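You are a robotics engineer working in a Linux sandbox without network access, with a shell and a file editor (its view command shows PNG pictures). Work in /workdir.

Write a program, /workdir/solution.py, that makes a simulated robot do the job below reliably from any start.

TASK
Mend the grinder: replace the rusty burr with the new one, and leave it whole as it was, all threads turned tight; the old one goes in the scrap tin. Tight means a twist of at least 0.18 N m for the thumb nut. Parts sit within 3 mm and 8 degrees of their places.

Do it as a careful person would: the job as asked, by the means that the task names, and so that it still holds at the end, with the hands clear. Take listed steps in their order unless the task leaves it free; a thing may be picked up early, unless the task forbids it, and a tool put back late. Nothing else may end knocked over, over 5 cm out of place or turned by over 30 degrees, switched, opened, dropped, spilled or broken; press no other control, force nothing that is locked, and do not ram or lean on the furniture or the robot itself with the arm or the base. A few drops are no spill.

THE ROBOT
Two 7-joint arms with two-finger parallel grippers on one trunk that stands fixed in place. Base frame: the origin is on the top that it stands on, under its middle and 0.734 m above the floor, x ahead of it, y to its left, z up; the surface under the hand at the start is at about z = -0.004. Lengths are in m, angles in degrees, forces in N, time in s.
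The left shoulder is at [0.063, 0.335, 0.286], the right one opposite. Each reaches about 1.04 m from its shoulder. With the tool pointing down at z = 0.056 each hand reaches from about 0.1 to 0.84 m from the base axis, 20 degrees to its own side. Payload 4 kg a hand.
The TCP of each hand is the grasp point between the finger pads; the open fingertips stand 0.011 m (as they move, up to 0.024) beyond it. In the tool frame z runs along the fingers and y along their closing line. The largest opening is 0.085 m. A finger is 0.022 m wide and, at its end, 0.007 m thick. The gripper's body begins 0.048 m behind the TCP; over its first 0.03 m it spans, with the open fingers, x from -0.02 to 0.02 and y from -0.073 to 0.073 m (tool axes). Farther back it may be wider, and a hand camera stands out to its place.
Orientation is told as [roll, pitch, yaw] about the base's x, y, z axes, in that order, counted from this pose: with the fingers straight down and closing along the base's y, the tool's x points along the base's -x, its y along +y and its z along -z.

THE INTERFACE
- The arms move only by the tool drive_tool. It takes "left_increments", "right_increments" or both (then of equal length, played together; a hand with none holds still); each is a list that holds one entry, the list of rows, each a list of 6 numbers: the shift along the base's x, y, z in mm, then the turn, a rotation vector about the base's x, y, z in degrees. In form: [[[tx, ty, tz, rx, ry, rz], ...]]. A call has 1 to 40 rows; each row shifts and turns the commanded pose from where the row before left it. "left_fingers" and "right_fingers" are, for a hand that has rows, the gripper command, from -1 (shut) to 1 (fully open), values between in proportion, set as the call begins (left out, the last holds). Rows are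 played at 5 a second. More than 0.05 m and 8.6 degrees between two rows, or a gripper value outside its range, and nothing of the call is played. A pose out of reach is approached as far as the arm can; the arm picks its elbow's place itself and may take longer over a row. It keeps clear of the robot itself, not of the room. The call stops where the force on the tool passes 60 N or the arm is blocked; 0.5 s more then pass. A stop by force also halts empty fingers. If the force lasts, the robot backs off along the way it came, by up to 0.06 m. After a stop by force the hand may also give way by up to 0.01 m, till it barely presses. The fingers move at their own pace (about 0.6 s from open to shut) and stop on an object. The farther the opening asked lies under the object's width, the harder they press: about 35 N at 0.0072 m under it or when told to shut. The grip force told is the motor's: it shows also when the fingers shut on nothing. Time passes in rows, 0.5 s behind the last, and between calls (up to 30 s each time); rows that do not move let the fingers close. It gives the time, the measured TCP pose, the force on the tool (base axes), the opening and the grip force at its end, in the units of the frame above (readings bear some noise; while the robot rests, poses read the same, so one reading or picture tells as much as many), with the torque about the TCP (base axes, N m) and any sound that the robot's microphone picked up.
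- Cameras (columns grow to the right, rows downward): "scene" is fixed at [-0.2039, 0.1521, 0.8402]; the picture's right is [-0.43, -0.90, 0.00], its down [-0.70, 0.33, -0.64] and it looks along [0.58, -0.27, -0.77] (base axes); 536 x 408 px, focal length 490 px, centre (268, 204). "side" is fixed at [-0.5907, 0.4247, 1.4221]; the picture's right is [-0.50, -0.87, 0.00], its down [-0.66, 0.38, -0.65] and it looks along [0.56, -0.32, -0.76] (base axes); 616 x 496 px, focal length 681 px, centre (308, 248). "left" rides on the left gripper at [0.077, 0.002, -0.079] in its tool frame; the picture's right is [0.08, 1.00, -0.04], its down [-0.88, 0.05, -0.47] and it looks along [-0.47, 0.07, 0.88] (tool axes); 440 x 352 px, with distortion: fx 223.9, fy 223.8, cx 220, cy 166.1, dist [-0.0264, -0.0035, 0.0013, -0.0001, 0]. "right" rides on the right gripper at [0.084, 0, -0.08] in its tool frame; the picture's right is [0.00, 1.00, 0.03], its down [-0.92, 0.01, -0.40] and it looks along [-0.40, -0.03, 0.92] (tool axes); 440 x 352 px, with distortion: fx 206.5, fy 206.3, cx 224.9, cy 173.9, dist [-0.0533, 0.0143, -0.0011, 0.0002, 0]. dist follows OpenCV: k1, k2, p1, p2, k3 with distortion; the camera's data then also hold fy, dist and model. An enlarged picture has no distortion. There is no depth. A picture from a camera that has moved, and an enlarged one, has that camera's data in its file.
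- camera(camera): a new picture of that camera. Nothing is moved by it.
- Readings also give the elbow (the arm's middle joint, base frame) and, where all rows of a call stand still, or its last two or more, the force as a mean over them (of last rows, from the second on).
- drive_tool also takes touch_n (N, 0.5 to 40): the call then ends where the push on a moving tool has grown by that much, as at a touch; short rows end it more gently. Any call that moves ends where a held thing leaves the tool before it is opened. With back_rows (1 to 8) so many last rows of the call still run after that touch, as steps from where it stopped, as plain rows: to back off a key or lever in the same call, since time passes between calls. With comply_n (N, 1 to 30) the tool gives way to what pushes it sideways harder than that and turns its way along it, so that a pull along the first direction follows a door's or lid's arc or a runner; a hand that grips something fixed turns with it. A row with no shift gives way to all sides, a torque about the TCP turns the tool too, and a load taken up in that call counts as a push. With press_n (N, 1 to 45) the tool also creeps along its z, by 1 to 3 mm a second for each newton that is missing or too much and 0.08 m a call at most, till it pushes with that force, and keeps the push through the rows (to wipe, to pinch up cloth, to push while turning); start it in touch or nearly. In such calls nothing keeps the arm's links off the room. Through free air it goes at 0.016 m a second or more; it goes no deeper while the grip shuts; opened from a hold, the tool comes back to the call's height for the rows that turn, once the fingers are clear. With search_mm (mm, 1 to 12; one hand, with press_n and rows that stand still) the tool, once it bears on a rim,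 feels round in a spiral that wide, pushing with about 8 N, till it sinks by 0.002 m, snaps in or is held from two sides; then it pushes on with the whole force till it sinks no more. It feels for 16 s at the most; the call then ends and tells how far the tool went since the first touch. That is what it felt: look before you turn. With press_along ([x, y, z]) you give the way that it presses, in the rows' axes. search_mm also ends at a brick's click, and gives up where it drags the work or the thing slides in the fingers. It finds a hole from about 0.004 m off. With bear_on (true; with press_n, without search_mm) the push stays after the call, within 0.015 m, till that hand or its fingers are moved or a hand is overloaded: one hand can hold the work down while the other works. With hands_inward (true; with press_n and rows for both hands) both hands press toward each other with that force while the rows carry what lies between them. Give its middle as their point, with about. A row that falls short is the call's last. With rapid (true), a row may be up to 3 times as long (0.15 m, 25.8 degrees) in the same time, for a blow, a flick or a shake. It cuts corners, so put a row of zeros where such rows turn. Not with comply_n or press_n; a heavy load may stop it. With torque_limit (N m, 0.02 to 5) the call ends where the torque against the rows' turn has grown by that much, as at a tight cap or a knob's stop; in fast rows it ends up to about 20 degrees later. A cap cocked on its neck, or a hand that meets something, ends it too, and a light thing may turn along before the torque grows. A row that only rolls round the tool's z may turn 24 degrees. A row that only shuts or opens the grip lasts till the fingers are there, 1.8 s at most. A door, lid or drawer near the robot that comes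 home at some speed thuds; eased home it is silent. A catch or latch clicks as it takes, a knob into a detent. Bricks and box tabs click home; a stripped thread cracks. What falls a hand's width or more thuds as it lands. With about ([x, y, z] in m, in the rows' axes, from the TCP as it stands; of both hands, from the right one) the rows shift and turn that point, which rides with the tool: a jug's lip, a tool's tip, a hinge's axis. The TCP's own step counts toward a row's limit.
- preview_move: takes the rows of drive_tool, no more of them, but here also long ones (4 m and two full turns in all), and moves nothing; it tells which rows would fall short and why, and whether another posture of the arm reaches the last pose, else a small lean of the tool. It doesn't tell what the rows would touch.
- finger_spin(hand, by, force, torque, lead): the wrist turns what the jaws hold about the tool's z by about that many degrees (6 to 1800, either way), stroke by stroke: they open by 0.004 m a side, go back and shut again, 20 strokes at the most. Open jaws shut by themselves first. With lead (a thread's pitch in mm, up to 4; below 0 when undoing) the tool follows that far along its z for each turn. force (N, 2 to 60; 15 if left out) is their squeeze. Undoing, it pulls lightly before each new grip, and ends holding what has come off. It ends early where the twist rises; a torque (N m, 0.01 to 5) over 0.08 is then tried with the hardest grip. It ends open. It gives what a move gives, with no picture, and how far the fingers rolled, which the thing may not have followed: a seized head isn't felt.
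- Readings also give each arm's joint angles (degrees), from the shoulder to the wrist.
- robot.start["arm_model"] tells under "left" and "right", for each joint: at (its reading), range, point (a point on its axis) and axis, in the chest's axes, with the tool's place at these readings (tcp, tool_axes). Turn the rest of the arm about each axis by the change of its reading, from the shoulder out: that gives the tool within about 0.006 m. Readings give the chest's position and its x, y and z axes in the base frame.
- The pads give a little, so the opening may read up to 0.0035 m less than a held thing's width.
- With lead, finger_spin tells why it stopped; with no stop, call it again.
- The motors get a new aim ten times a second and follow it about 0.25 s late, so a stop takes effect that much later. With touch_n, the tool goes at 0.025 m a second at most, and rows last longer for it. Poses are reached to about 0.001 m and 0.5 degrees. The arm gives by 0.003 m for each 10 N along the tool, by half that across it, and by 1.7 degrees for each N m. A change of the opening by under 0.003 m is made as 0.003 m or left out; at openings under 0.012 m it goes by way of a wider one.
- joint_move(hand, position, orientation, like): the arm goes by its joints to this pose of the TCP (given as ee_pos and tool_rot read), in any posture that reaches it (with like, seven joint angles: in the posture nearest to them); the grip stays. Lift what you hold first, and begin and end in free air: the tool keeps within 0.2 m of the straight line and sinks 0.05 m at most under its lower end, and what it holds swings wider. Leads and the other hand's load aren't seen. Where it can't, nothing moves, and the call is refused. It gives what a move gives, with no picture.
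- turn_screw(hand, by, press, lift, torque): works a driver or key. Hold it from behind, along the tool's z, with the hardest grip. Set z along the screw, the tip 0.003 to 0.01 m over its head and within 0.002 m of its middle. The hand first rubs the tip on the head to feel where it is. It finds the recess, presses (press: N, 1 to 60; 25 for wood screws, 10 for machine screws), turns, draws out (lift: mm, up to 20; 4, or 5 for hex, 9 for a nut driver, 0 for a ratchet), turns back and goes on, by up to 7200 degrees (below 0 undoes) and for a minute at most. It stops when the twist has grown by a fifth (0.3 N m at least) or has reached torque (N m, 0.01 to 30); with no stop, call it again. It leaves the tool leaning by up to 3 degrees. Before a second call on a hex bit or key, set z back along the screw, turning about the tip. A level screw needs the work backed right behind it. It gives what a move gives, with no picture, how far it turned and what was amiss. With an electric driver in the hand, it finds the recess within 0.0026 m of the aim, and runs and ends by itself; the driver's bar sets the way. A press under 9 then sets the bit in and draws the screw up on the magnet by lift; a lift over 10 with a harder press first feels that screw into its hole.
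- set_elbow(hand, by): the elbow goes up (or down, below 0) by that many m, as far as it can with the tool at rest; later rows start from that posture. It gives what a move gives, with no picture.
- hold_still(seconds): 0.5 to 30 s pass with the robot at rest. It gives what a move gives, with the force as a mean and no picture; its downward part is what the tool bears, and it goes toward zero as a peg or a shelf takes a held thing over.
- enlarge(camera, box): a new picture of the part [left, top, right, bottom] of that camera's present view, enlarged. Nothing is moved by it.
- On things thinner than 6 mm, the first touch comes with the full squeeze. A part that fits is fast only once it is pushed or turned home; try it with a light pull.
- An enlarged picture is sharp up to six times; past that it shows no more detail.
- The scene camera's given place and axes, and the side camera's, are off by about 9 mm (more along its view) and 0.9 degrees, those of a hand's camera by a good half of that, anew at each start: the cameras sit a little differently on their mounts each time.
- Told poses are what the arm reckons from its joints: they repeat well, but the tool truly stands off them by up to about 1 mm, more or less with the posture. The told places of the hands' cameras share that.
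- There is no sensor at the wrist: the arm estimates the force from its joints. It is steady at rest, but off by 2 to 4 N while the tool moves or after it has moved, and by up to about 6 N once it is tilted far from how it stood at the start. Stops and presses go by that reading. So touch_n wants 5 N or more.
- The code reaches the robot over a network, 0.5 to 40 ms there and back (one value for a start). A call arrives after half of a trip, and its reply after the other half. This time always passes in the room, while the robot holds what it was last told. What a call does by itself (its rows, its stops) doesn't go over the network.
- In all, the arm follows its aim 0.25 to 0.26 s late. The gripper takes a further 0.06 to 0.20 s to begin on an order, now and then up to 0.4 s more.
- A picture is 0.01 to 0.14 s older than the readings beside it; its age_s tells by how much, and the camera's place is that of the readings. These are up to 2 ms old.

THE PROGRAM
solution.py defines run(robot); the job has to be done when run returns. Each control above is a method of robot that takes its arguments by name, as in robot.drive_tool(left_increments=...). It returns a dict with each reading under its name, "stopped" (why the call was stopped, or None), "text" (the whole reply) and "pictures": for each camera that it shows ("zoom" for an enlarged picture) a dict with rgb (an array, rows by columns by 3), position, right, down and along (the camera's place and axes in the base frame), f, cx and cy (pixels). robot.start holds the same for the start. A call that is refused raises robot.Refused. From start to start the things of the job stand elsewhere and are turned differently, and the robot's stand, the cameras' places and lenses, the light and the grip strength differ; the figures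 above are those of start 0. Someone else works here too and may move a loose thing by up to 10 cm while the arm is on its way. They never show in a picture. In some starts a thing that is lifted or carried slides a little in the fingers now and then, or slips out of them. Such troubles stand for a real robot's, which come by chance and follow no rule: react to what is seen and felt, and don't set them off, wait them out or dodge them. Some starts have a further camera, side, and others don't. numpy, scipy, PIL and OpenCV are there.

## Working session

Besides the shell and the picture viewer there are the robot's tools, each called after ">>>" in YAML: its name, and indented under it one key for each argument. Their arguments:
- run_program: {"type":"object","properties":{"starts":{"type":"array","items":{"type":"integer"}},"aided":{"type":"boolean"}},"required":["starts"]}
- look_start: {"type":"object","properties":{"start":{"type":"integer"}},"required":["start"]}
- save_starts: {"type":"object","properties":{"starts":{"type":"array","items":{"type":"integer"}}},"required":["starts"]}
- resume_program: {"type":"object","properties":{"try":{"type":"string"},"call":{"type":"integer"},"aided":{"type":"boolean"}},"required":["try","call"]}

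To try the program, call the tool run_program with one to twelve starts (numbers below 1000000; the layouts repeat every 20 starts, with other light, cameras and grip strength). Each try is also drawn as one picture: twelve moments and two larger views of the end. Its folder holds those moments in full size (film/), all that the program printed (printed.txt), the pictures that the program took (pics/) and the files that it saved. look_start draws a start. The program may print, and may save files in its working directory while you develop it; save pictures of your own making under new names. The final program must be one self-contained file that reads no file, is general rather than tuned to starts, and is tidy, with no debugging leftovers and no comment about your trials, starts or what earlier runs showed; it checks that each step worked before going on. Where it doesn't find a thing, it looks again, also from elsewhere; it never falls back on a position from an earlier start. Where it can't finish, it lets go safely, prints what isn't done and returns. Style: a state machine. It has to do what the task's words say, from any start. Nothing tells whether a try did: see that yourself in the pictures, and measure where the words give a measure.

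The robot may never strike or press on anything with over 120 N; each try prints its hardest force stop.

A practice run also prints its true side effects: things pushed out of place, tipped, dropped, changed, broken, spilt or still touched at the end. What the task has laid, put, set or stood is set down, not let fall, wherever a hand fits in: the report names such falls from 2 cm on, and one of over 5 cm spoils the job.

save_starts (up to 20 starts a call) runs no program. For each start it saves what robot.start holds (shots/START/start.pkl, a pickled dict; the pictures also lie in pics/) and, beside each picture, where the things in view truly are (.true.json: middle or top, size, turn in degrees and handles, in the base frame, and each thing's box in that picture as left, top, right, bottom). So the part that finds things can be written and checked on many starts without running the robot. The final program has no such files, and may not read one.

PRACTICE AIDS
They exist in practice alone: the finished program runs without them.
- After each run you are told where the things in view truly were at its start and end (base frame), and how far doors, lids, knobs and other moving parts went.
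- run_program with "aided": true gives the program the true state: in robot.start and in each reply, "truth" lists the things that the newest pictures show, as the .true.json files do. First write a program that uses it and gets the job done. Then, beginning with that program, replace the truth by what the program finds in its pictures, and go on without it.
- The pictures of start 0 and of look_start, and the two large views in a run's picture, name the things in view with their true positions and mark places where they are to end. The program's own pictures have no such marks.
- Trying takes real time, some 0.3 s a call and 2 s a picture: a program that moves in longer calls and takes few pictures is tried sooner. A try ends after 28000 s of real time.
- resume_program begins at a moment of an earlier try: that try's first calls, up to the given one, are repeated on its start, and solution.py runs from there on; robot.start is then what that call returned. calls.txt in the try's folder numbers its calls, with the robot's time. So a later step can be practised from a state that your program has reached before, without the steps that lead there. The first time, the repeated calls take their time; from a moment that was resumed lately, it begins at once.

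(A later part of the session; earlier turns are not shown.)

```bash
cd /workdir; cat src/30_arm.py src/40_parts.py
```

```text
# ---------------------------------------------------------------- arms

PAD = 0.016  # a part is gripped this far beyond the TCP
GAP = 0.003  # the least room that a hand wants
REST = np.zeros((2, 6))  # rows that let the arm come to rest


class Trouble(Exception):
    """A step did not work."""


class NoWay(Trouble):
    """A hand cannot get to a pose; it has not moved."""


class Limb(Body):
    """A part of the robot itself."""


def tool_pose(at, yaw, pitch=0.0, beyond=0.0):
    """The tool pose that has its point beyond the TCP at a place.  Pitch raises the camera."""
    axes = turn(Z, yaw) @ turn(Y, pitch) @ np.diag([-1, 1, -1])
    return pose(at - beyond * axes[:, 2], axes)


def heading(tool):
    return bearing(tool[:3, 1]) - 90


def straight(a, b, step=0.04):
    """Poses from a (left out) to b, each within one row of the last."""
    shift, twist = b[:3, 3] - a[:3, 3], turn_between(a, b)
    count = int(max(norm(shift) / step, norm(twist) / 8)) + 1
    return [pose(a[:3, 3] + shift * part, turn(twist, part) @ a[:3, :3]) for part in np.arange(1, count + 1) / count]


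def rod(a, b, radius):
    end = norm(b - a) / MM + 45
    axes = Rotation.align_vectors([b - a], [Z])[0].as_matrix()
    return Limb([Lathe([(0, -45), (radius, -45), (radius, end), (0, end)], [], [])], pose(a, axes))


def fingers(opening):
    """The fingers' shape in the tool frame."""
    half = opening / 2 / MM
    tip = 24.5 - 57 + np.sqrt(57 ** 2 - (half - 5) ** 2)
    return [Bar((-wide, half + inner, tip - back), (wide, half + outer, tip - front), yaw) for yaw in (0, 180)
            for wide, inner, outer, back, front in ((12, -0.3, 9, 40, -1), (9, 6, 16, 60, 10), (20, 4, 32, 75, 40))]


def hand_balls(opening):
    """Balls (x, y, z, radius) in the tool frame that cover pads, fingers, body, wrist and camera."""
    half = opening / 2
    pads = [(x, half + y, z, radius) for x in (-0.005, 0.005)
            for y, z, radius in ((0.0035, 0.017, 0.0075), (0.005, 0.004, 0.009), (0.007, -0.011, 0.011))]
    finger = np.array([*pads, (0, half + 0.016, -0.034, 0.022), (0, 0.030 + half / 2, -0.064, 0.026)])
    return np.vstack([finger, finger * [1, -1, 1, 1], grid([0], [0], span(0.08, 0.04) - 0.18, [0.046]),
                      (0.085, 0, -0.09, 0.034), (0.06, 0, -0.13, 0.036)])


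class Arm:
    """One arm with its gripper and its hand camera."""

    def __init__(self, robot, side):
        self.robot, self.side, self.reading = robot, side, robot.start
        model = robot.start["arm_model"][side]
        joints = np.array(model["point"])
        self.shoulder = robot.start["chest position"] + np.r_[joints[0, :2], joints[1, 2]]
        self.links = norm(np.diff([joints[1], joints[3], joints[5], model["tcp"]], axis=0))
        self.mirror = np.array([1, np.sign(self.shoulder[1]), 1])
        self.swing = np.sign(model["axis"][0][2])
        aside = self.mirror * [0.2, 0.6, 0.43]
        self.home = tool_pose(aside, self.easy_yaw(aside))
        self.fix, self.white, self.calibrated = np.zeros(6), np.ones(3), False
        self.snags = []  # poses at which the arm got stuck
        self.lens = View(robot.start["pictures"][side], self.fix)
        self.lens.told = inverse(self.tool) @ self.lens.told
        self.take(robot.start)

    # readings

    def take(self, reading):
        """Take over a reading after which the commanded pose, aim, is the measured one."""
        self.reading = reading
        self.aim, self.samples = self.tool, 1

    def read(self, name):
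        return np.array(self.reading[f"{self.side}_{name}"])

    @property
    def tool(self):
        axes = Rotation.from_euler("xyz", self.read("tool_rot"), degrees=True).as_matrix()
        return pose(self.read("ee_pos"), axes @ np.diag([-1, 1, -1]))

    @property
    def opening(self):
        return float(self.read("gripper_width"))

    @property
    def twist(self):
        return float(self.read("ft_torque")[2])

    @property
    def tangled(self):
        """Whether the shoulder or the wrist has bent over backward, or a joint is wound to its end."""
        angles = self.read("joint angles")
        return angles[5] < 0 or angles[1] < -15 and abs(angles[2]) > 90 or abs(angles[::2]).max() > 173

    def bodies(self):
        """This arm, as something for the other to keep clear of."""
        chain = [self.shoulder * [1, 1, 0], self.shoulder, self.read("elbow"),
                 carry(self.tool, -Z * self.links[2]), self.tool[:3, 3]]
        return [rod(*link) for link in zip(chain, chain[1:], (59, 59, 55, 50))]

    # pictures

    def picture(self, box):
        picture = self.robot.enlarge(camera=self.side, box=[int(edge) for edge in box])["pictures"]["zoom"]
        return View(picture, self.fix, self.white, [Body(fingers(self.opening), self.tool)])

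    def look(self, body, margin):
        """An enlarged view of a body and a margin round it."""
        near = carry(inverse(self.tool), body.corners())[:, None] + margin * unit(grid(*[(-1, 0, 1)] * 3))
        pixels = np.clip(self.lens.project(near).reshape(-1, 2), 0, self.lens.size)
        half = np.clip(np.max(np.ptp(pixels, axis=0) / self.lens.size), 0.18, 1) * self.lens.size / 2
        middle = np.clip((pixels.min(0) + pixels.max(0)) / 2, half, self.lens.size - half)
        return self.picture([*(middle - half), *(middle + half)])

    def look_round(self):
        """Two views that cover all that the fingers leave free."""
        return [self.picture(np.multiply(box, np.tile(self.lens.size, 2)))
                for box in ((0, 0, 0.6, 0.6), (0.4, 0, 1, 0.6))]

    # planning

    def easy_yaw(self, at):
        """The yaw with the wrist in the middle of its range: the camera faces the shoulder."""
        return bearing(at - self.shoulder) + 180

    def posture(self, tools, sway=0.0):
        """Elbow, wrist and the joints' least distance from their limits, with the elbow swayed so far from up."""
        upper, fore, hand = self.links
        ahead, along = tools[:, :3, 0], tools[:, :3, 2]
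        wrist = tools[:, :3, 3] - hand * along
        far, out = norm(wrist - self.shoulder), unit(wrist - self.shoulder)
        cosine = np.clip((upper ** 2 + far ** 2 - fore ** 2) / (2 * upper * far), -1, 1)[:, None]
        up = Rotation.from_rotvec(out * sway, degrees=True).apply(unit(Z - out * out[:, 2:]))
        elbow = self.shoulder + upper * (cosine * out + np.sqrt(1 - cosine ** 2) * up)
        forearm = unit(wrist - elbow)
        fold = np.degrees(np.arccos(np.clip((far ** 2 - upper ** 2 - fore ** 2) / (2 * upper * fore), -1, 1)))
        bend = np.degrees(np.arccos((forearm * along).sum(1)))
        roll = bearing([(forearm * ahead).sum(1), (forearm * tools[:, :3, 1]).sum(1)])
        snags = [norm((tools - snag)[:, :3, 3]) / MM + 90 * norm(ahead - snag[:3, 0]) - 30 for snag in self.snags]
        return elbow, wrist, np.min([fold - 15, 141 - fold, bend - 10, 114 - bend, (175 - abs(roll)) / 2, *snags,
                                     165 - abs(bearing(out.T)), (far * norm(out[:, :2]) - 0.15) / (3 * MM)], 0)

    def elbow_room(self, tools, bodies, sway):
        """For each tool pose, the gap between the swayed arm and the things that the robot does not dodge itself."""
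        elbow, wrist, _ = self.posture(tools, sway)
        centres = np.vstack([np.linspace(wrist, elbow, 8), np.linspace(elbow, self.shoulder, 8)[1:-2]])
        gaps = [body.distance(centres).min(0) - 0.064 for body in bodies if not isinstance(body, Limb)]
        return np.min([np.ones(len(tools)), *gaps], 0)

    def room(self, tools, opening, bodies, load=()):
        """For each tool pose, the gap between the bodies and the hand, its load and the arm."""
        elbow, wrist, _ = self.posture(tools)
        balls = np.vstack([hand_balls(opening), np.c_[np.reshape(load, (-1, 3)), np.zeros(len(load))]])
        centres = np.hstack([balls[:, :3] @ tools[:, :3, :3].transpose(0, 2, 1) + tools[:, None, :3, 3],
                             np.linspace(wrist, elbow, 7, axis=1)])
        gaps = np.min([body.distance(centres) - np.r_[balls[:, 3], [0.052] * 7] for body in bodies], (0, 2))
        return np.min([gaps, *(self.elbow_room(tools, bodies, sway) for sway in (-25, 25))], 0)

    def merit(self, tools, rise, opening, bodies, gap=GAP):
        """How well the tool can go to each pose and straight up from it: under 0 not, 1 with ease."""
        tools = np.array([shifted(tool, Z * up) for tool in tools for up in np.linspace(0, rise, 4)])
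        ease = np.array([self.posture(tools)[2] / 25, (self.room(tools, opening, bodies) - gap) / 0.03])
        ease = ease.reshape(2, -1, 4).min(2)
        return np.minimum(ease.min(0), 1) + 0.02 * np.clip(ease, 0, 3).sum(0) * (ease.min(0) > 0)

    def arc(self, a, b, height, bulge):
        """Poses from over a to over b: round the shoulder, at that height at least, and within reach."""
        outs = [(tool[:3, 3] - self.shoulder)[:2] for tool in (a, b)]
        yaws = [bearing(out) + 180 + wrap(heading(tool) - bearing(out) - 180) for out, tool in zip(outs, (a, b))]
        leans = [pose(axes=turn(Z, -yaw) @ tool[:3, :3]) for yaw, tool in zip(yaws, (a, b))]
        ends = np.array([[bearing(out), norm(out), max(tool[2, 3], height) - self.shoulder[2], yaw]
                         for out, tool, yaw in zip(outs, (a, b), yaws)])
        count = int(max(*abs(ends[1] - ends[0]) / [3, 0.025, 0.025, 7], abs(bulge) / 0.01)) + 2
        for part in np.linspace(0, 1, count):
            angle, far, up, yaw = ends[0] + part * (ends[1] - ends[0])
            out, axes = turn(Z, angle)[:, 0], turn(Z, yaw) @ turn(turn_between(*leans), part) @ leans[0][:3, :3]
            at = (far + bulge * np.sin(np.pi * part)) * out + up * Z
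            wrist = at - self.links[2] * axes[:, 2]
            beyond = norm(wrist[:2]) - np.sqrt(max((self.links[:2].sum() - 0.014) ** 2 - wrist[2] ** 2, 0))
            yield pose(self.shoulder + at - max(beyond, 0) * unit(wrist * [1, 1, 0]), axes)

    def route(self, goal, bodies, load=()):
        """The lowest way up, across and down that is in reach and clear of the bodies."""
        start, routes = self.aim, []
        for height, bulge in itertools.product(np.arange(min(start[2, 3], goal[2, 3]), 0.48, 0.03), (0, 0.1, -0.1)):
            corners = [start, *self.arc(start, goal, height, bulge), goal]
            path = np.array([start] + [tool for a, b in zip(corners, corners[1:]) for tool in straight(a, b)])
            room, ease = self.room(path, self.opening, bodies, load), self.posture(path)[2]
            need = np.min([room[end] - 0.003 + 0.2 * norm(path[:, :2, 3] - path[end, :2, 3]) for end in (0, -1)], 0)
            if ease.min() > min(0, ease[0] - 1):
                routes.append(((room - np.minimum(need, 0.03)).min(), path[1:]))
                if routes[-1][0] > 0:
                    break
        spare, path = max(routes, key=lambda entry: entry[0], default=(-1, None))
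        if spare < -0.018:
            raise NoWay("there is no clear way for the hand")
        return path

    # moves

    def drive(self, rows, opening=None, **options):
        """Play rows of shifts (m) and turns; give why they were stopped, if they were."""
        if opening is not None:
            options[f"{self.side}_fingers"] = float(np.clip(opening / 0.0425 - 1, -1, 1))
        for some in np.split(np.array(rows), range(40, len(rows), 40)):
            options[f"{self.side}_increments"] = [(some / [MM, MM, MM, 1, 1, 1]).tolist()]
            self.reading = self.robot.drive_tool(**options)
            for row in some:
                self.aim = shifted(turned(self.aim, row[3:], self.aim[:3, 3]), row[:3])
            astray = norm((self.tool - self.aim)[:3, 3]) > 0.005 or norm(turn_between(self.tool, self.aim)) > 3
            if self.reading["stopped"] or astray or "press_n" in options:
                self.take(self.reading)
                return self.reading["stopped"] or "the hand did not follow"
        return None

    def follow(self, path, **options):
        path = [self.aim, *straight(self.aim, path[0]), *path[1:]]
        rows = [np.r_[b[:3, 3] - a[:3, 3], turn_between(a, b)] for a, b in zip(path, path[1:])]
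        return self.drive([*rows, *REST], **options)

    def go(self, path, **options):
        """Follow a path through free air.  The poses reached scatter round the aim, which their mean corrects."""
        stopped = self.follow(path, **options)
        if stopped:
            raise Trouble(stopped)
        shift, twist = (self.tool - self.aim)[:3, 3], turn_between(self.aim, self.tool)
        self.samples = min(self.samples + 1, 8) if norm(shift) < 1.6 * MM and norm(twist) < 1.2 else 1
        self.aim = shifted(turned(self.aim, twist / self.samples, self.aim[:3, 3]), shift / self.samples)

    def move(self, goal, step=0.03, **options):
        self.go(straight(self.aim, goal, step), **options)

    def rise(self, by, step=0.015, **options):
        self.move(shifted(self.aim, Z * by), step, **options)

    def feel(self, goal, step=0.002, force=6):
        """Move gently up or down; tell whether something was touched.  A touch leaves the aim on its line."""
        touched = bool(self.follow(straight(self.aim, goal, step), touch_n=force))
        if touched and norm((self.tool - goal)[:2, 3]) < 0.003 and norm(turn_between(self.tool, goal)) < 2:
            self.aim = shifted(goal, Z * (self.tool - goal)[2, 3])
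        return touched

    def roll(self, angle, rise=0.0, step=23.5):
        """Turn about the tool's own axis, counterclockwise from above."""
        count = int(abs(angle) / step) + 1
        stopped = self.drive([np.r_[Z * rise, -self.aim[:3, 2] * angle] / count] * count)
        if stopped:
            raise Trouble(stopped)

    def jaws(self, opening):
        self.drive(REST[:1], opening)

    def raise_elbow(self, sag):
        """Put the elbow up again if it has sunk by more than that."""
        if self.posture(self.tool[None])[0][0, 2] - self.read("elbow")[2] > sag:
            self.take(self.robot.set_elbow(hand=self.side, by=0.2))

    def travel(self, goal, bodies, load):
        """Go to a pose.  The elbow sways on the way: where that matters, stop often to put it up."""
        path = self.route(goal, bodies, load)
        free = all(min(self.posture(path, sway)[2].min(), self.elbow_room(path, bodies, sway).min()) > 0
                   for sway in span(75, 15))
        for leg in np.array_split(path, 1 if free else len(path) // 6 + 1):
            self.raise_elbow(0.12 if free else 0.035)
            opening = self.opening
            try:
                self.go(leg)
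            except Trouble:
                if abs(self.opening - opening) < 0.003:
                    self.snags.append(self.tool)
                raise

    def stow(self):
        """Go home by the joints, into a posture with each of them near its middle."""
        at = self.home[:3, 3]
        self.take(self.robot.joint_move(
            hand=self.side, position=at.tolist(), orientation=[0, 0, float(wrap(self.easy_yaw(at)))],
            like=[float(self.swing * bearing(at - self.shoulder)), 0, 0, 87, 0, 93, 0]))
# ---------------------------------------------------------------- parts

SHAFT_TOP = 0.1883  # heights on the grinder count from the table, at scale 1
THREAD_PITCH = 1.0 * MM
FALLEN = 12  # the tilt from which on a part does not count as standing


class Grasp:
    """A way to hold a part: the tool's pose in the part's frame, the width between the pads,
    and the part's pose when it is set down on the origin.  In a rough one it may turn as the fingers shut."""

    def __init__(self, tool, width, rest=pose(), rough=False):
        self.tool, self.width, self.opening, self.rest, self.rough = tool, width, width + 0.015, rest, rough
        self.retreat = pose(-Z * 0.055 * (width > 0.04))  # the hopper's cone overhangs fingers that hold its foot


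class Part(Body):
    """A part of the grinder.  Its frame lies on its axis, at its foot.

    seat is the height of its foot on the grinder.  waists are the round places (x, z, width) where
    it can be gripped.  Standing, it is gripped by the first, with the tool at that pitch and at one
    of its yaws.  It can rest at those tilts.  A lie is a turn about its x and then one about y: lies
    are those on a bare table, leans those against something.  It looks the same again after a turn
    by period (0: after any turn).  place is "grinder", "table", "case", "tin", "hand" or "lost".
    """

    yaws = range(0, 360, 15)
    leans = [(tilt, 0) for tilt in range(25, 350, 20)]

    def __init__(self, name, shape, seat, waists, tilts, pitch=0.0, period=0.0):
        super().__init__(shape, pose())
        self.name, self.seat, self.waists = name, seat * MM, np.array(waists) * MM
        self.pitch, self.period, self.tilts, self.lies = pitch, period, tilts, [(tilt, 0) for tilt in tilts]
        self.place, self.seat_yaw, self.palettes = "grinder", 0.0, []

    @property
    def fallen(self):
        return tilt_of(self.frame) > FALLEN

    def settle(self, frame):
        """Take over a measured pose.  Of the yaws that look alike, a standing part keeps the nearest."""
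        if tilt_of(frame) <= FALLEN:
            change = wrap(yaw_of(frame) - yaw_of(self.frame), self.period) if self.period else 0
            frame = upright(frame[:3, 3], yaw_of(self.frame) + change)
        self.frame = frame

    def learn_colours(self, view, frame):
        inside = cv2.erode(view.covered([self.moved(frame)]), np.ones((5, 5))) > 0
        self.palettes.append(palette(view.colours[inside & view.free_of([])]))

    def grasp(self, yaw):
        _, height, width = self.waists[0] * self.scale
        return Grasp(tool_pose(Z * height, yaw, self.pitch, PAD), width)

    def lying(self, at, lie):
        """Copies of the part that rest on a point in that lie, turned every way."""
        rest = self.resting(turn(Y, lie[1]) @ turn(X, lie[0]))
        yaws = np.arange(0, 360 if lie[0] % 180 else max(self.period, 1), 7.5 if self.period else 12)
        return [self.moved(upright(at, yaw) @ rest) for yaw in yaws]

    def turn_overs(self, floor):
        """Grasps of the fallen part, each with its worth: the nearer to upright it sets the part down,
        the deeper the part lies between the pads and the less the tool leans, the more."""
        axis, corners = self.frame[:3, 2], self.corners()
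        yaws = bearing(axis) + np.arange(0, 360, 45 if tilt_of(self.frame) > 180 - FALLEN else 180)
        tilts = sorted({*span(24, 12), *self.tilts, *np.negative(self.tilts)}, key=abs)
        pitches = np.arange(-35, 64, 7)
        for x, z, width in self.waists * self.scale:
            across = np.outer([-1, 1], width / 2 + np.array([0.002, 0.008, 0.014])).ravel()
            pads = grid(span(0.012, 0.012), across, [0.023, 0.016, 0.008, 0, -0.02])
            balls = hand_balls(width) + [0, 0, 0, 0.005]
            balls = np.vstack([balls[balls[:, 2] < -0.02], grid([-0.011, 0.011], [0], [0.024], [MM])])
            for yaw, pitch, out, aside in grid(yaws, pitches, (0, 0.0025, 0.005), span(0.007, 0.0035)):
                tool = tool_pose(carry(self.frame, [x, 0, z]), yaw, pitch, PAD + out) @ pose(X * aside)
                centres, way_in = carry(tool, balls[:, :3]), carry(tool, pads)[:, None] + np.linspace(0, Z * 0.05, 26)
                if (centres[:, 2] - balls[:, 3]).min() < floor or self.holds(way_in).any():
                    continue
                lean = bearing([axis[2], axis @ turn(Z, yaw)[:, 0]])
                for tilt in tilts:
                    put = pitch + wrap(tilt - lean)
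                    axes = turn(tool[:3, 1], put - pitch)
                    clear = (centres @ axes[2] - balls[:, 3]).min() > (corners @ axes[2]).min()
                    if clear and pitches[0] <= put <= pitches[-1]:
                        gain = 1 - abs(tilt) / 200 if abs(tilt) < abs(lean) - 2 * FALLEN or tilt == 0 else 0.2
                        strain = (out + abs(aside) / 3) / 0.025 + ((pitch - 12) ** 2 + (put - 12) ** 2) / 140 ** 2
                        rest = self.resting(axes @ self.frame[:3, :3])
                        yield gain * (1 - strain), Grasp(inverse(self.frame) @ tool, width, rest)
                        break

    def pinches(self, floor):
        """Rough grasps from all sides, each with its worth, which serve to move the part as it lies."""
        cells = self.middle + grid(*[span(self.radius, 0.002)] * 3)
        cells, axis, rest = cells[self.holds(cells)], self.frame[:3, 2], self.resting(self.frame[:3, :3])
        for at in (self.middle, *carry(self.frame, [(x, 0, z) for x, z, _ in self.waists * self.scale])):
            for yaw, pitch in grid(range(0, 360, 15), (0, -25, 25, 50)):
                tool = tool_pose(np.r_[at[:2], max(at[2], floor + 0.014)], bearing(axis) + yaw, pitch, PAD)
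                x, y, z = carry(inverse(tool), cells).T
                between = y[abs(x) < 0.013]
                if np.any((abs(x) < 0.01) & (z < 0.021)) and np.ptp(between) < 0.068:
                    skew = abs(wrap(yaw, 90)) * (norm(axis[:2]) if self.period < 360 else 1)
                    tool = inverse(self.frame) @ tool @ pose(Y * (between.min() + between.max()) / 2)
                    yield 1 - skew / 90 - abs(pitch) / 250, Grasp(tool, np.ptp(between), rest, rough=True)


class Crank(Part):
    yaws = 0, 180, -10, 10, 170, 190
    leans = [(180, 0), *itertools.product((0, 82, -82, 180), (-22, -11, 11, 22))]

    def __init__(self):
        super().__init__("crank", CRANK, 165, [(0, 10.5, 20), (80, 19.5, 21.5)], (0, 74, -74, 90, -90), period=360)
        self.lies.append((180, -13))

    def turn_overs(self, floor):
        """Upside down, it is taken by the hub and rolled far enough to sink on its side.  Right side
        up, it only has to be levelled."""
        tilt, yaw = tilt_of(self.frame), yaw_of(self.frame)
        if 30 < tilt < 145:
            yield from super().turn_overs(floor)
            return
        _, height, width = self.waists[0] * self.scale
        for way, roll in grid((0, 180), (-50, 50)):
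            tool = tool_pose(carry(self.frame, Z * (height if tilt < 90 else 0.002)), yaw + way, 0, PAD)
            rolled = shifted(self.resting(turn(tool[:3, 0], roll) @ self.frame[:3, :3]), Z * 0.005)
            yield 1.0, Grasp(inverse(self.frame) @ tool, width, pose() if tilt < 90 else rolled)


def grinder_parts():
    burr = dict(shape=BURR, seat=85, waists=[(0, 35.5, 17.2), (0, 31, 17.2), (0, 4, 34.6)], tilts=(0, 107, 180))
    return (Part("thumb nut", NUT, 176.5, [(0, 11.3, 24.6), (0, 13, 24.6), (0, 6, 24.6)], (0, 47, 90, 180)),
            Crank(),
            Part("hopper", HOPPER, 85, [(0, 68, 19.2), (0, 10, 49.6)], (0, 72, 145, 180), period=120),
            Part("rusty burr", pitch=30, **burr), Part("new burr", pitch=30, **burr))
```

```bash
cd /workdir; cat src/50_job.py
```

```text
# ---------------------------------------------------------------- the bench

# Places to look over the table from, for the left hand: x, y, z, yaw and pitch.
LOOKOUTS = (((0.47, 0.22, 0.43, 180, 28), (0.42, 0.20, 0.42, 180, 0), (0.18, 0.06, 0.43, 145, 0)),
            ((0.36, 0.42, 0.42, 195, 15), (0.62, 0.06, 0.40, 165, 35), (0.30, 0.00, 0.42, 110, 10)))
HOVER = 0.055
TIN_FLOOR = 0.004
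COLLAR = 0.0075  # the height of the ring round the shaft on the grinder's case


class Bench:
    """What is where, and how the hands get there and see it.  One arm works while the other is idle."""

    def __init__(self, robot):
        self.robot = robot
        self.arm, self.idle = Arm(robot, "left"), Arm(robot, "right")
        self.parts = self.nut, self.crank, self.hopper, self.old, self.new = grinder_parts()
        self.new.place, self.new.palettes = "table", [palette(np.array(STEEL))]
        self.views, self.backdrop = [], 0.0
        self.base, self.case = Body(BASE, pose()), Body(CASE, pose())
        self.known, self.tin, self.table = [Limb(STAND, pose())], None, -0.005
        self.grasp, self.stroke, self.tried = None, None, []

    # what is where

    @property
    def held(self):
        return next((part for part in self.parts if part.place == "hand"), None)

    @property
    def held_frame(self):
        return self.arm.tool @ inverse(self.grasp.tool)

    def holding(self):
        """Whether the fingers are on the held part: not shut on nothing, nor on the shaft."""
        over_shaft = norm((carry(self.arm.tool, Z * PAD) - self.base.at)[:2]) < 0.018
        return self.held is not None and self.arm.opening > (self.grasp.width - 0.0035 if over_shaft else 0.002)

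    def load(self):
        """Points of the held part, in the tool frame."""
        return self.held.moved(inverse(self.grasp.tool)).corners()[::3] if self.held else ()

    def grinder(self):
        return [self.base, self.case, *(part for part in self.parts if part.place == "grinder")]

    def seat(self, part):
        return upright(self.base.at + Z * part.seat * part.scale, part.seat_yaw)

    def over_seat(self, part):
        return (self.held_frame if part is self.held else part.frame)[2, 3] - self.seat(part)[2, 3]

    def clearing(self, part):
        """How far a part rises from its seat till it is off the shaft."""
        return (SHAFT_TOP - part.seat) * part.scale

    def hover(self, part):
        return max(HOVER, self.clearing(part) - 0.02) if part.place == "grinder" else HOVER

    def floor(self, at):
        """The place that lies under a point, and its height."""
        if self.case.holds(np.r_[at[:2], self.case.top - 0.01]):
            return "case", self.case.top + COLLAR * (norm((at - self.base.at)[:2]) < 0.032)
        if self.tin.distance(np.r_[at[:2], self.tin.at[2]]) < 1e-6:
            return "tin", self.table + TIN_FLOOR
        return "table", self.table

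    def obstacles(self, *without):
        without = [*without, *(part for part in self.parts if part.place in ("hand", "lost"))]
        return [body for body in self.known if body not in without] + self.idle.bodies()

    def hiding(self, body):
        """What may stand between a hand's camera and a body."""
        others = [other for other in self.grinder() if other is not body and other in self.known]
        return others + [self.held.moved(self.held_frame)] if self.held not in (None, body) else others

    def stand_grinder(self, hopper):
        """Place the whole grinder by its hopper."""
        for body in (self.base, self.case, *self.parts):
            body.scale = hopper.scale
        self.base.frame = upright(hopper.at - Z * self.hopper.seat * hopper.scale, self.crank.seat_yaw)
        self.case.frame = self.base.frame
        for part in self.grinder()[2:]:
            part.frame = self.seat(part)

    # getting about

    def park(self):
        """Take the working arm up and out to its own side, and unwind it."""
        arm = self.arm
        arm.follow(straight(arm.aim, shifted(arm.aim, Z * (arm.home - arm.aim)[2, 3]), 0.015))
        try:
            arm.stow()
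        except self.robot.Refused:
            arm.follow(arm.route(arm.home, self.obstacles(), self.load()))
            arm.stow()

    def travel(self, goal):
        if self.arm.tangled:
            self.park()
        self.arm.travel(goal, self.obstacles(), self.load())

    def reach(self, goal):
        """Travel to a pose if there is a way; tell whether there is."""
        with contextlib.suppress(NoWay):
            self.travel(goal)
            return True
        return False

    def use(self, arm):
        """Put the working arm away if it is the other one's turn."""
        if arm is not self.arm:
            self.travel(self.arm.home)
            self.arm, self.idle = self.idle, self.arm

    def use_better(self, merit, enough):
        """Change arms if the working one's merit is not enough and the other's is greater."""
        if merit(self.arm) < enough:
            self.use(max((self.arm, self.idle), key=merit))

    def stand_off(self, goal, back):
        """Go near a pose: so far short of it that the camera sees past the load what lies under it."""
        level = upright((0, 0, 0), heading(goal))
        tools = [shifted(goal, carry(level, [back * part, aside, 0]))
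                 for part in (1, 0.5, 0) for aside in (-0.03, 0.03)]
        merits = self.arm.merit(tools, 0, self.arm.opening, self.obstacles(*self.grinder()))
        self.travel(tools[np.minimum(merits, 0.3).argmax()])

    def best_view(self, arm, body, yaws=span(150, 15), pitch=0.0, height=0.09):
        """The best tool pose to see a body from, and its merit.  Where room is short, it is a little aside."""
        top, asides = np.r_[body.middle[:2], body.top + height], grid([0, -0.04], [0, -0.06, 0.06], [0])
        tools = [tool_pose(top, arm.easy_yaw(top) + yaw, pitch) @ pose(aside) for aside in asides for yaw in yaws]
        merits = arm.merit(tools, 0, 0.085, self.obstacles())
        merits[len(yaws):] = np.minimum(merits, 0.22 + 0.01 * merits)[len(yaws):]
        return tools[merits.argmax()], merits.max()

    def visit(self, body):
        """Bring a camera close over a body; tell whether one gets there."""
        for pitch, height in ((20, 0.04), (0, 0.05), (20, 0.10), (0, 0.15)):
            for arm in (self.arm, self.idle):
                tool, merit = self.best_view(arm, body, pitch=pitch, height=height)
                if merit > 0.1:
                    self.use(arm)
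                    arm.jaws(0.085)
                    if self.reach(tool):
                        return True
        return False

    def access(self, arm, part, place, tools, opening, gap=GAP):
        """The merit of each tool pose for taking a part from a place or for putting it there."""
        rise = max(self.clearing(part) + 0.015, HOVER) if place == "grinder" else HOVER
        near = {"grinder": self.grinder(), "case": [self.case]}.get(place, [])
        return arm.merit(tools, rise, opening, self.obstacles(part, *near), gap)

    def best_grasp(self, arm, part, goal):
        """The grasp that best serves for taking the part and for putting it down, and its merit."""
        if part.fallen:
            worths, grasps = zip((0, part.grasp(0)), *part.turn_overs(self.floor(part.middle)[1]))
        else:
            grasps = [part.grasp(yaw) for yaw in part.yaws]
        tools, opening = np.array([grasp.tool for grasp in grasps]), grasps[0].opening
        take = np.concatenate([self.access(arm, part, part.place, [part.frame @ grasp.tool for grasp in some], wide)
                               for wide, some in itertools.groupby(grasps, lambda grasp: grasp.opening)])
        if part.fallen:
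            merits = np.sqrt(np.clip(take / 0.6, 0, 1)) * worths
        elif goal == "table":
            merits = take
        else:
            put = self.access(arm, part, goal, (self.tin.frame if goal == "tin" else self.seat(part)) @ tools, opening)
            merits = np.minimum(take, np.maximum(put if part.period else put.max(), 0.01)) + 0.01 * take
        if merits.max() <= 0 and part.place != "grinder":
            return self.best_pinch(arm, part)
        return grasps[merits.argmax()], merits.max()

    def best_pinch(self, arm, part):
        """The best rough grasp of a part that lies too near something, and its small merit.  The fingers
        feel their way down, so that a close fit is worth a try."""
        found = [(None, 0)]
        for worth, grasp in part.pinches(self.floor(part.middle)[1]):
            merit = self.access(arm, part, part.place, [part.frame @ grasp.tool], grasp.opening, -0.012)[0]
            found.append((grasp, 0.01 * worth * min(merit, 0.6)))
        return max(found, key=lambda entry: entry[1])

    def best_put(self, at, place):
        """The best pose for the held part to be set down in at a point, and its merit."""
        arm, grasp = self.arm, self.grasp
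        frames = np.array([upright(at, yaw) @ grasp.rest for yaw in range(0, 360, 15)])
        merits = np.min([self.access(arm, self.held, place, frames @ tool, grasp.opening)
                         for tool in (grasp.tool, grasp.tool @ grasp.retreat)], 0)
        if place == "table":
            gaps = arm.room(frames @ grasp.tool, grasp.opening, self.obstacles(), self.load())
            merits = np.minimum(merits, (gaps - 0.01) / 0.04)
        if tilt_of(grasp.rest) > 30:
            next_grasps = [[tool_pose(at + Z * 0.04, bearing(way * frame[:3, 2]), pitch) for frame in frames]
                           for way, pitch in ((-1, -30), (1, 50))]
            regrasp = np.max([self.access(arm, self.held, place, tools, grasp.opening) for tools in next_grasps], 0)
            merits = np.minimum(merits, np.maximum(regrasp, 0.1 * merits))
        return frames[merits.argmax()], merits.max()

    def free_spot(self, shared):
        """A pose for the held part on clear table among the other things, if need be in reach of both arms."""
        bodies, arms = self.obstacles(), (self.arm, self.idle)[:1 + shared]
        feet = np.vstack([body.corners()[body.corners()[:, 2] < 0.02] for body in bodies if body in self.known])
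        table = cv2.convexHull(feet[:, :2].astype(np.float32))
        spots = self.base.at + grid(span(0.45, 0.02), span(0.45, 0.02), [0])
        inside = np.array([cv2.pointPolygonTest(table, spot[:2].tolist(), True) for spot in spots])
        gap = np.min([body.distance(spots + Z * up) for body in bodies for up in (0.01, 0.16)], 0)
        stretch = np.max([abs(norm((spots - arm.shoulder)[:, :2]) - 0.48) for arm in arms], 0)
        cost = (norm(spots - self.base.at) + 4 * np.maximum(stretch, 0.1) - 6 * np.minimum(gap, 0.11)
                - 2 * np.minimum(inside, 0.08) + 9 * (inside < 0.03))
        found = []
        for spot in spots[np.argsort(cost)[:180:3]]:
            found.append(self.best_put(spot, "table"))
            if found[-1][1] > 0.7:
                break
        frame, merit = max(found, key=lambda entry: entry[1])
        if merit <= 0:
            raise Trouble(f"there is no room to put the {self.held.name} down")
        return frame

    def best_stroke(self):
        """The least and the greatest yaw between which the hand can turn the nut freely."""
        for half, least, length in ((100, 0.25, 120), (140, 0.25, 60), (140, 0, 30), (140, -0.25, 30)):
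            yaws = self.arm.easy_yaw(self.base.at) + span(half, 10)
            grasps = [self.nut.grasp(yaw) for yaw in yaws]
            tools = [upright(self.seat(self.nut)[:3, 3]) @ grasp.tool for grasp in grasps]
            merits = self.access(self.arm, self.nut, "grinder", tools, grasps[0].opening)
            runs = [[yaw for yaw, _ in run]
                    for clear, run in itertools.groupby(zip(yaws, merits), lambda entry: entry[1] > least) if clear]
            longest = max(runs, key=len, default=[0])
            if longest[-1] - longest[0] > length - 1:
                return longest[0], longest[-1]
        raise Trouble("there is no room to turn the nut")

    # seeing

    def tour(self, lookouts):
        """Take each hand in turn to the lookouts; pause at each."""
        for arm in (self.arm, self.idle):
            self.use(arm)
            for *at, yaw, pitch in lookouts:
                if self.reach(tool_pose(arm.mirror * at, arm.mirror[1] * yaw, pitch)):
                    yield arm

    def prowl(self, body):
        """Look round where a body last was, and then over the whole table; pause after each look."""
        for yaws, height in (((0, -30, 30, -60, 60), 0.24), ((-90, -60, -120), 0.30), ((90, 60, 120), 0.30)):
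            tool, merit = self.best_view(self.arm, body, yaws, 5, self.table + height - body.top)
            if merit > 0 and self.reach(tool):
                yield self.arm.look_round()
        if not self.held:
            for arm in self.tour(LOOKOUTS[0] + LOOKOUTS[1]):
                yield arm.look_round()

    def candidates(self, views, body, foot, scales=(1,)):
        """Where in the views the body may stand with its foot at that height, the likeliest first."""
        found, distinct = [], []
        for view in views:
            edges = np.clip(np.hypot(*view.slopes) / (8 * view.grain) - 1, 0, 3) * view.free_of(self.obstacles())
            for spot in hot_spots(view, edges / 2, foot + 0.65 * (body.top - body.bottom), 0.7 * body.radius, 6):
                for scale in scales:
                    trial = Body(body.shape, upright([*spot[:2], foot]), body.scale * scale)
                    found.append((view.slide(trial, 0.6 * body.radius), trial))
        for score, trial in sorted(found, key=lambda entry: -entry[0]):
            if score > 0.2 and all(norm(trial.at - other.at) > 0.03 for other in distinct):
                distinct.append(trial)
        return distinct[:4]

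    def likeness(self, view, part):
        """For each pixel, how likely it is from its colour to belong to a part."""
        own = np.mean(part.palettes, 0)
        return (own / (own + self.backdrop + palette(view.colours) + 1e-4))[tints(view.colours)]

    def recognise(self, part, at, closely):
        """How a part best lies near a point: gives it, the share of its edges that are seen, and its contrast.
        Of two lies that match alike, the one that accounts for more edges wins."""
        half = 0.007 + 0.4 * part.radius if closely else 0.8 * part.radius
        at, others, found = np.r_[at[:2], self.floor(at)[1]], self.hiding(part), []
        view = self.arm.look(Body([Bar((0, 0, 0), (0, 0, part.radius / MM))], pose(at)), part.radius + half)
        likeness, free = self.likeness(view, part), view.free_of(self.obstacles(self.tin, self.case, self.base))
        for lie in part.lies + part.leans * closely:
            body = view.best_of(part.lying(at, lie), half, others)
            share = view.fit(body, np.diag([0.002, 0.002, MM]), np.diag([1.5, 1.5, 4]), others)
            odds = 0.08 * (lie in part.lies) + 0.25 * np.log(len(body.edges(view.eye)[0]) + 1)
            found.append((share + contrast(likeness, view.covered([body]), free) + odds, body, share))
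        _, body, share = max(found, key=lambda entry: entry[0])
        if closely:
            body, share = view.tip_about(body, others)
        return body, share, contrast(likeness, view.covered([body]), free) * (not self.case.holds(body.middle))

    def find_on_shaft(self, part):
        seen = part.moved(shifted(self.seat(part), Z * self.clearing(part)))
        if norm((part.at - seen.at)[:2]) > 0.09 or not self.untried(seen) or not self.visit(seen):
            return False
        seen.frame, others = shifted(self.seat(part), Z * 0.011), self.hiding(part)
        view = self.arm.look(seen, 0.025)
        trials = [seen.moved(seen.frame @ upright((0, 0, 0), yaw)) for yaw in span(part.period / 2, 4)]
        seen = view.best_of(trials, 0.013, others, [Z])
        share = view.fit(seen, np.diag([0.3 * MM, 0.3 * MM, 0.002]), np.diag([2, 2, 3]), others)
        if share > LIKELY and norm((seen.at - self.base.at)[:2]) < 0.004:
            part.place, part.frame = "grinder", upright(seen.at, yaw_of(seen.frame))
        return part.place == "grinder"

    def likely_spots(self, views, part):
        """Places on the table, in the tin and on the grinder's case that have a part's colours."""
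        spots, up, radius = [], 0.4 * part.radius, min(0.7 * part.radius, 0.025)
        for view in views:
            likeness = self.likeness(view, part) * view.free_of(self.obstacles(self.tin, self.case, self.base))
            spots += hot_spots(view, likeness * view.free_of([self.case, self.base]), self.table + up, radius, 3)
            spots += [spot for spot in hot_spots(view, likeness, self.case.top + up, radius, 3)
                      if self.floor(spot)[0] == "case"][:2]
        return [spot for n, spot in enumerate(spots) if all(norm(spot - other) > 0.02 for other in spots[:n])]

    def untried(self, body):
        """Whether a body's spot has not been tried since the last grip; from now on it has."""
        self.tried.append(body.middle)
        return all(norm(body.middle - spot) > 0.015 for spot in self.tried[:-1])

    def find_loose(self, part, far):
        """Look for a part up to that far from where it was, whether it stands, lies or leans on something."""
        for views in self.prowl(part):
            found = [self.recognise(part, spot, closely=False)
                     for spot in self.likely_spots(views, part) if norm((spot - part.at)[:2]) < far]
            for guess, _, colour in sorted(found, key=lambda entry: -sum(entry[1:])):
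                if colour > DISTINCT and self.untried(guess):
                    visited = self.visit(guess)
                    body, share, colour = self.recognise(part, guess.middle, closely=True)
                    if share > LIKELY and colour > DISTINCT and share + colour > SURE:
                        part.place = self.floor(body.middle)[0]
                        part.settle(body.frame)
                        return True
                    if not visited:
                        self.tried.pop()
        self.tried.clear()
        return False

    def sight(self, body, half=0.006, loose=0.5 * MM, lean=0.0, yaws=(0,)):
        """Measure a body that should be near its pose; give the pose found, or None."""
        view, others = self.arm.look(body, half + 0.008), self.hiding(body)
        trials = [body.moved(turned(body.frame, Z * yaw, body.at)) for yaw in yaws]
        seen = view.best_of(trials, half, others, (X, Y, Z) if loose > MM else (X, Y))
        if body is self.hopper and not body.fallen:
            spokes = [Body(SPOKES, turned(seen.frame, Z * yaw, seen.at), body.scale) for yaw in span(60, 3)]
            seen.frame = upright(seen.at, yaw_of(view.best_of(spokes, MM, others).frame))
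        share = view.fit(seen, np.diag([0.002, 0.002, loose]), np.diag([lean, lean, 3 * (len(yaws) > 1)]), others)
        if share <= LIKELY:
            return None
        if body in self.parts:
            body.learn_colours(view, seen.frame)
        return seen.frame

    def sight_part(self, part, half=0.006):
        """Measure a part that should be near its pose; tell whether it is."""
        on_shaft = part.place == "grinder"
        frame = self.sight(part, half, loose=0.002 if on_shaft and part is self.nut else 0.5 * MM,
                           lean=3 * (part.fallen or on_shaft and part is self.crank),
                           yaws=span(12 * (part.fallen or part.period > 0), 3))
        if frame is not None:
            part.settle(frame)
        return frame is not None

    def sight_grinder(self):
        """Measure where the shaft stands, by the hopper or else by the bare base."""
        marker = self.hopper if self.hopper.place == "grinder" else self.base
        for half in (0.006, 0.03, 0.1):
            frame = self.sight(marker, half)
            if frame is not None:
                break
        else:
            raise Trouble("the grinder is not to be seen")
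        by = (frame[:3, 3] - marker.at) * [1, 1, 0]
        for body in self.grinder():
            body.frame = shifted(body.frame, by)
        if norm(by) > 0.008:
            raise Trouble("the grinder has moved")

    def sight_tin(self, views):
        """Measure where the tin stands; tell whether it is seen."""
        tin = find_tin(views, self.table)
        if tin:
            self.tin.frame = tin.frame
        return tin is not None

    def in_tin(self, part):
        """Whether the tin's red floor is seen all round a part."""
        view = self.arm.look(part, 0.02)
        ring = np.r_[part.middle[:2], part.bottom] + [0.027 * turn(Z, yaw)[:, 0] for yaw in range(0, 360, 10)]
        covered, shown = view.sample(view.covered([part, *view.fingers]), ring)
        clear = shown & (covered == 0)
        return view.sample(redness(view), ring)[0][clear].sum() > 0.6 * clear.sum()

    def sight_in_hand(self):
        """Measure how the held part sits in the fingers: much as before, unless it has clearly slid.
        Tell whether it is seen."""
        part, tool = self.held, self.arm.tool
        (ahead, across, along), pads = tool[:3, :3].T, carry(tool, Z * PAD)
        view, others, found = self.arm.look(part.moved(self.held_frame), 0.014), self.hiding(part), []
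        for lean, half, doubt in ((0, 1.5 * MM, 0), (18, 0.008, 0.1)):
            trials = [part.moved(turned(self.held_frame, across * angle, pads)) for angle in span(lean, 3)]
            seen = view.best_of(trials, half, others, (0.4 * ahead, Z))
            turns = [0.15 * ahead, 50 * part.radius * across, 3 * (part.period > 0) * seen.frame[:3, 2]]
            share = view.fit(seen, 0.5 * MM * np.array([ahead, 0.5 * across, along]), turns, others)
            found.append((share - doubt, seen))
        share, seen = max(found, key=lambda entry: entry[0])
        if share > LIKELY:
            self.grasp.tool = inverse(seen.frame) @ tool
            part.learn_colours(view, seen.frame)
        return share > LIKELY

    def landmarks(self):
        """Copies of the measured bodies that the working hand can see well."""
        marker = self.hopper if self.hopper.place == "grinder" else self.base
        loose = sorted((part for part in self.parts if part.place == "table"), key=lambda part: -part.top)
        return (body.moved(body.frame) for body in (marker, *loose) if self.best_view(self.arm, body)[1] > 0.2)

    def calibrate(self, body, sized=True):
        """Look at a body from several sides, to correct the working hand's camera."""
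        arm, views, left = self.arm, [], np.array([90, 75, 105, 60, 120, 45])
        arm.jaws(0.085)
        for yaws, pitch, height in (((0, -15, 15, -45, 45), 0, 0.17), (-left, 0, 0.10),
                                    ((0, -15, 15, -45, 45, -90, 90), 28, 0.12), (left, 0, 0.10), (left, 0, 0.15)):
            for yaw in yaws:
                tool, merit = self.best_view(arm, body, [yaw], pitch, height)
                if merit > 0.15 and self.reach(tool):
                    views.append(arm.look(body, 0.03))
                    break
        mark = Z * 0.7 * body.moved(pose()).top / body.scale
        arm.calibrated = len(views) > 2 and calibrate(views, body, mark, sized) < MM
        if not arm.calibrated:
            arm.fix[:] = 0
        return arm.calibrated
```

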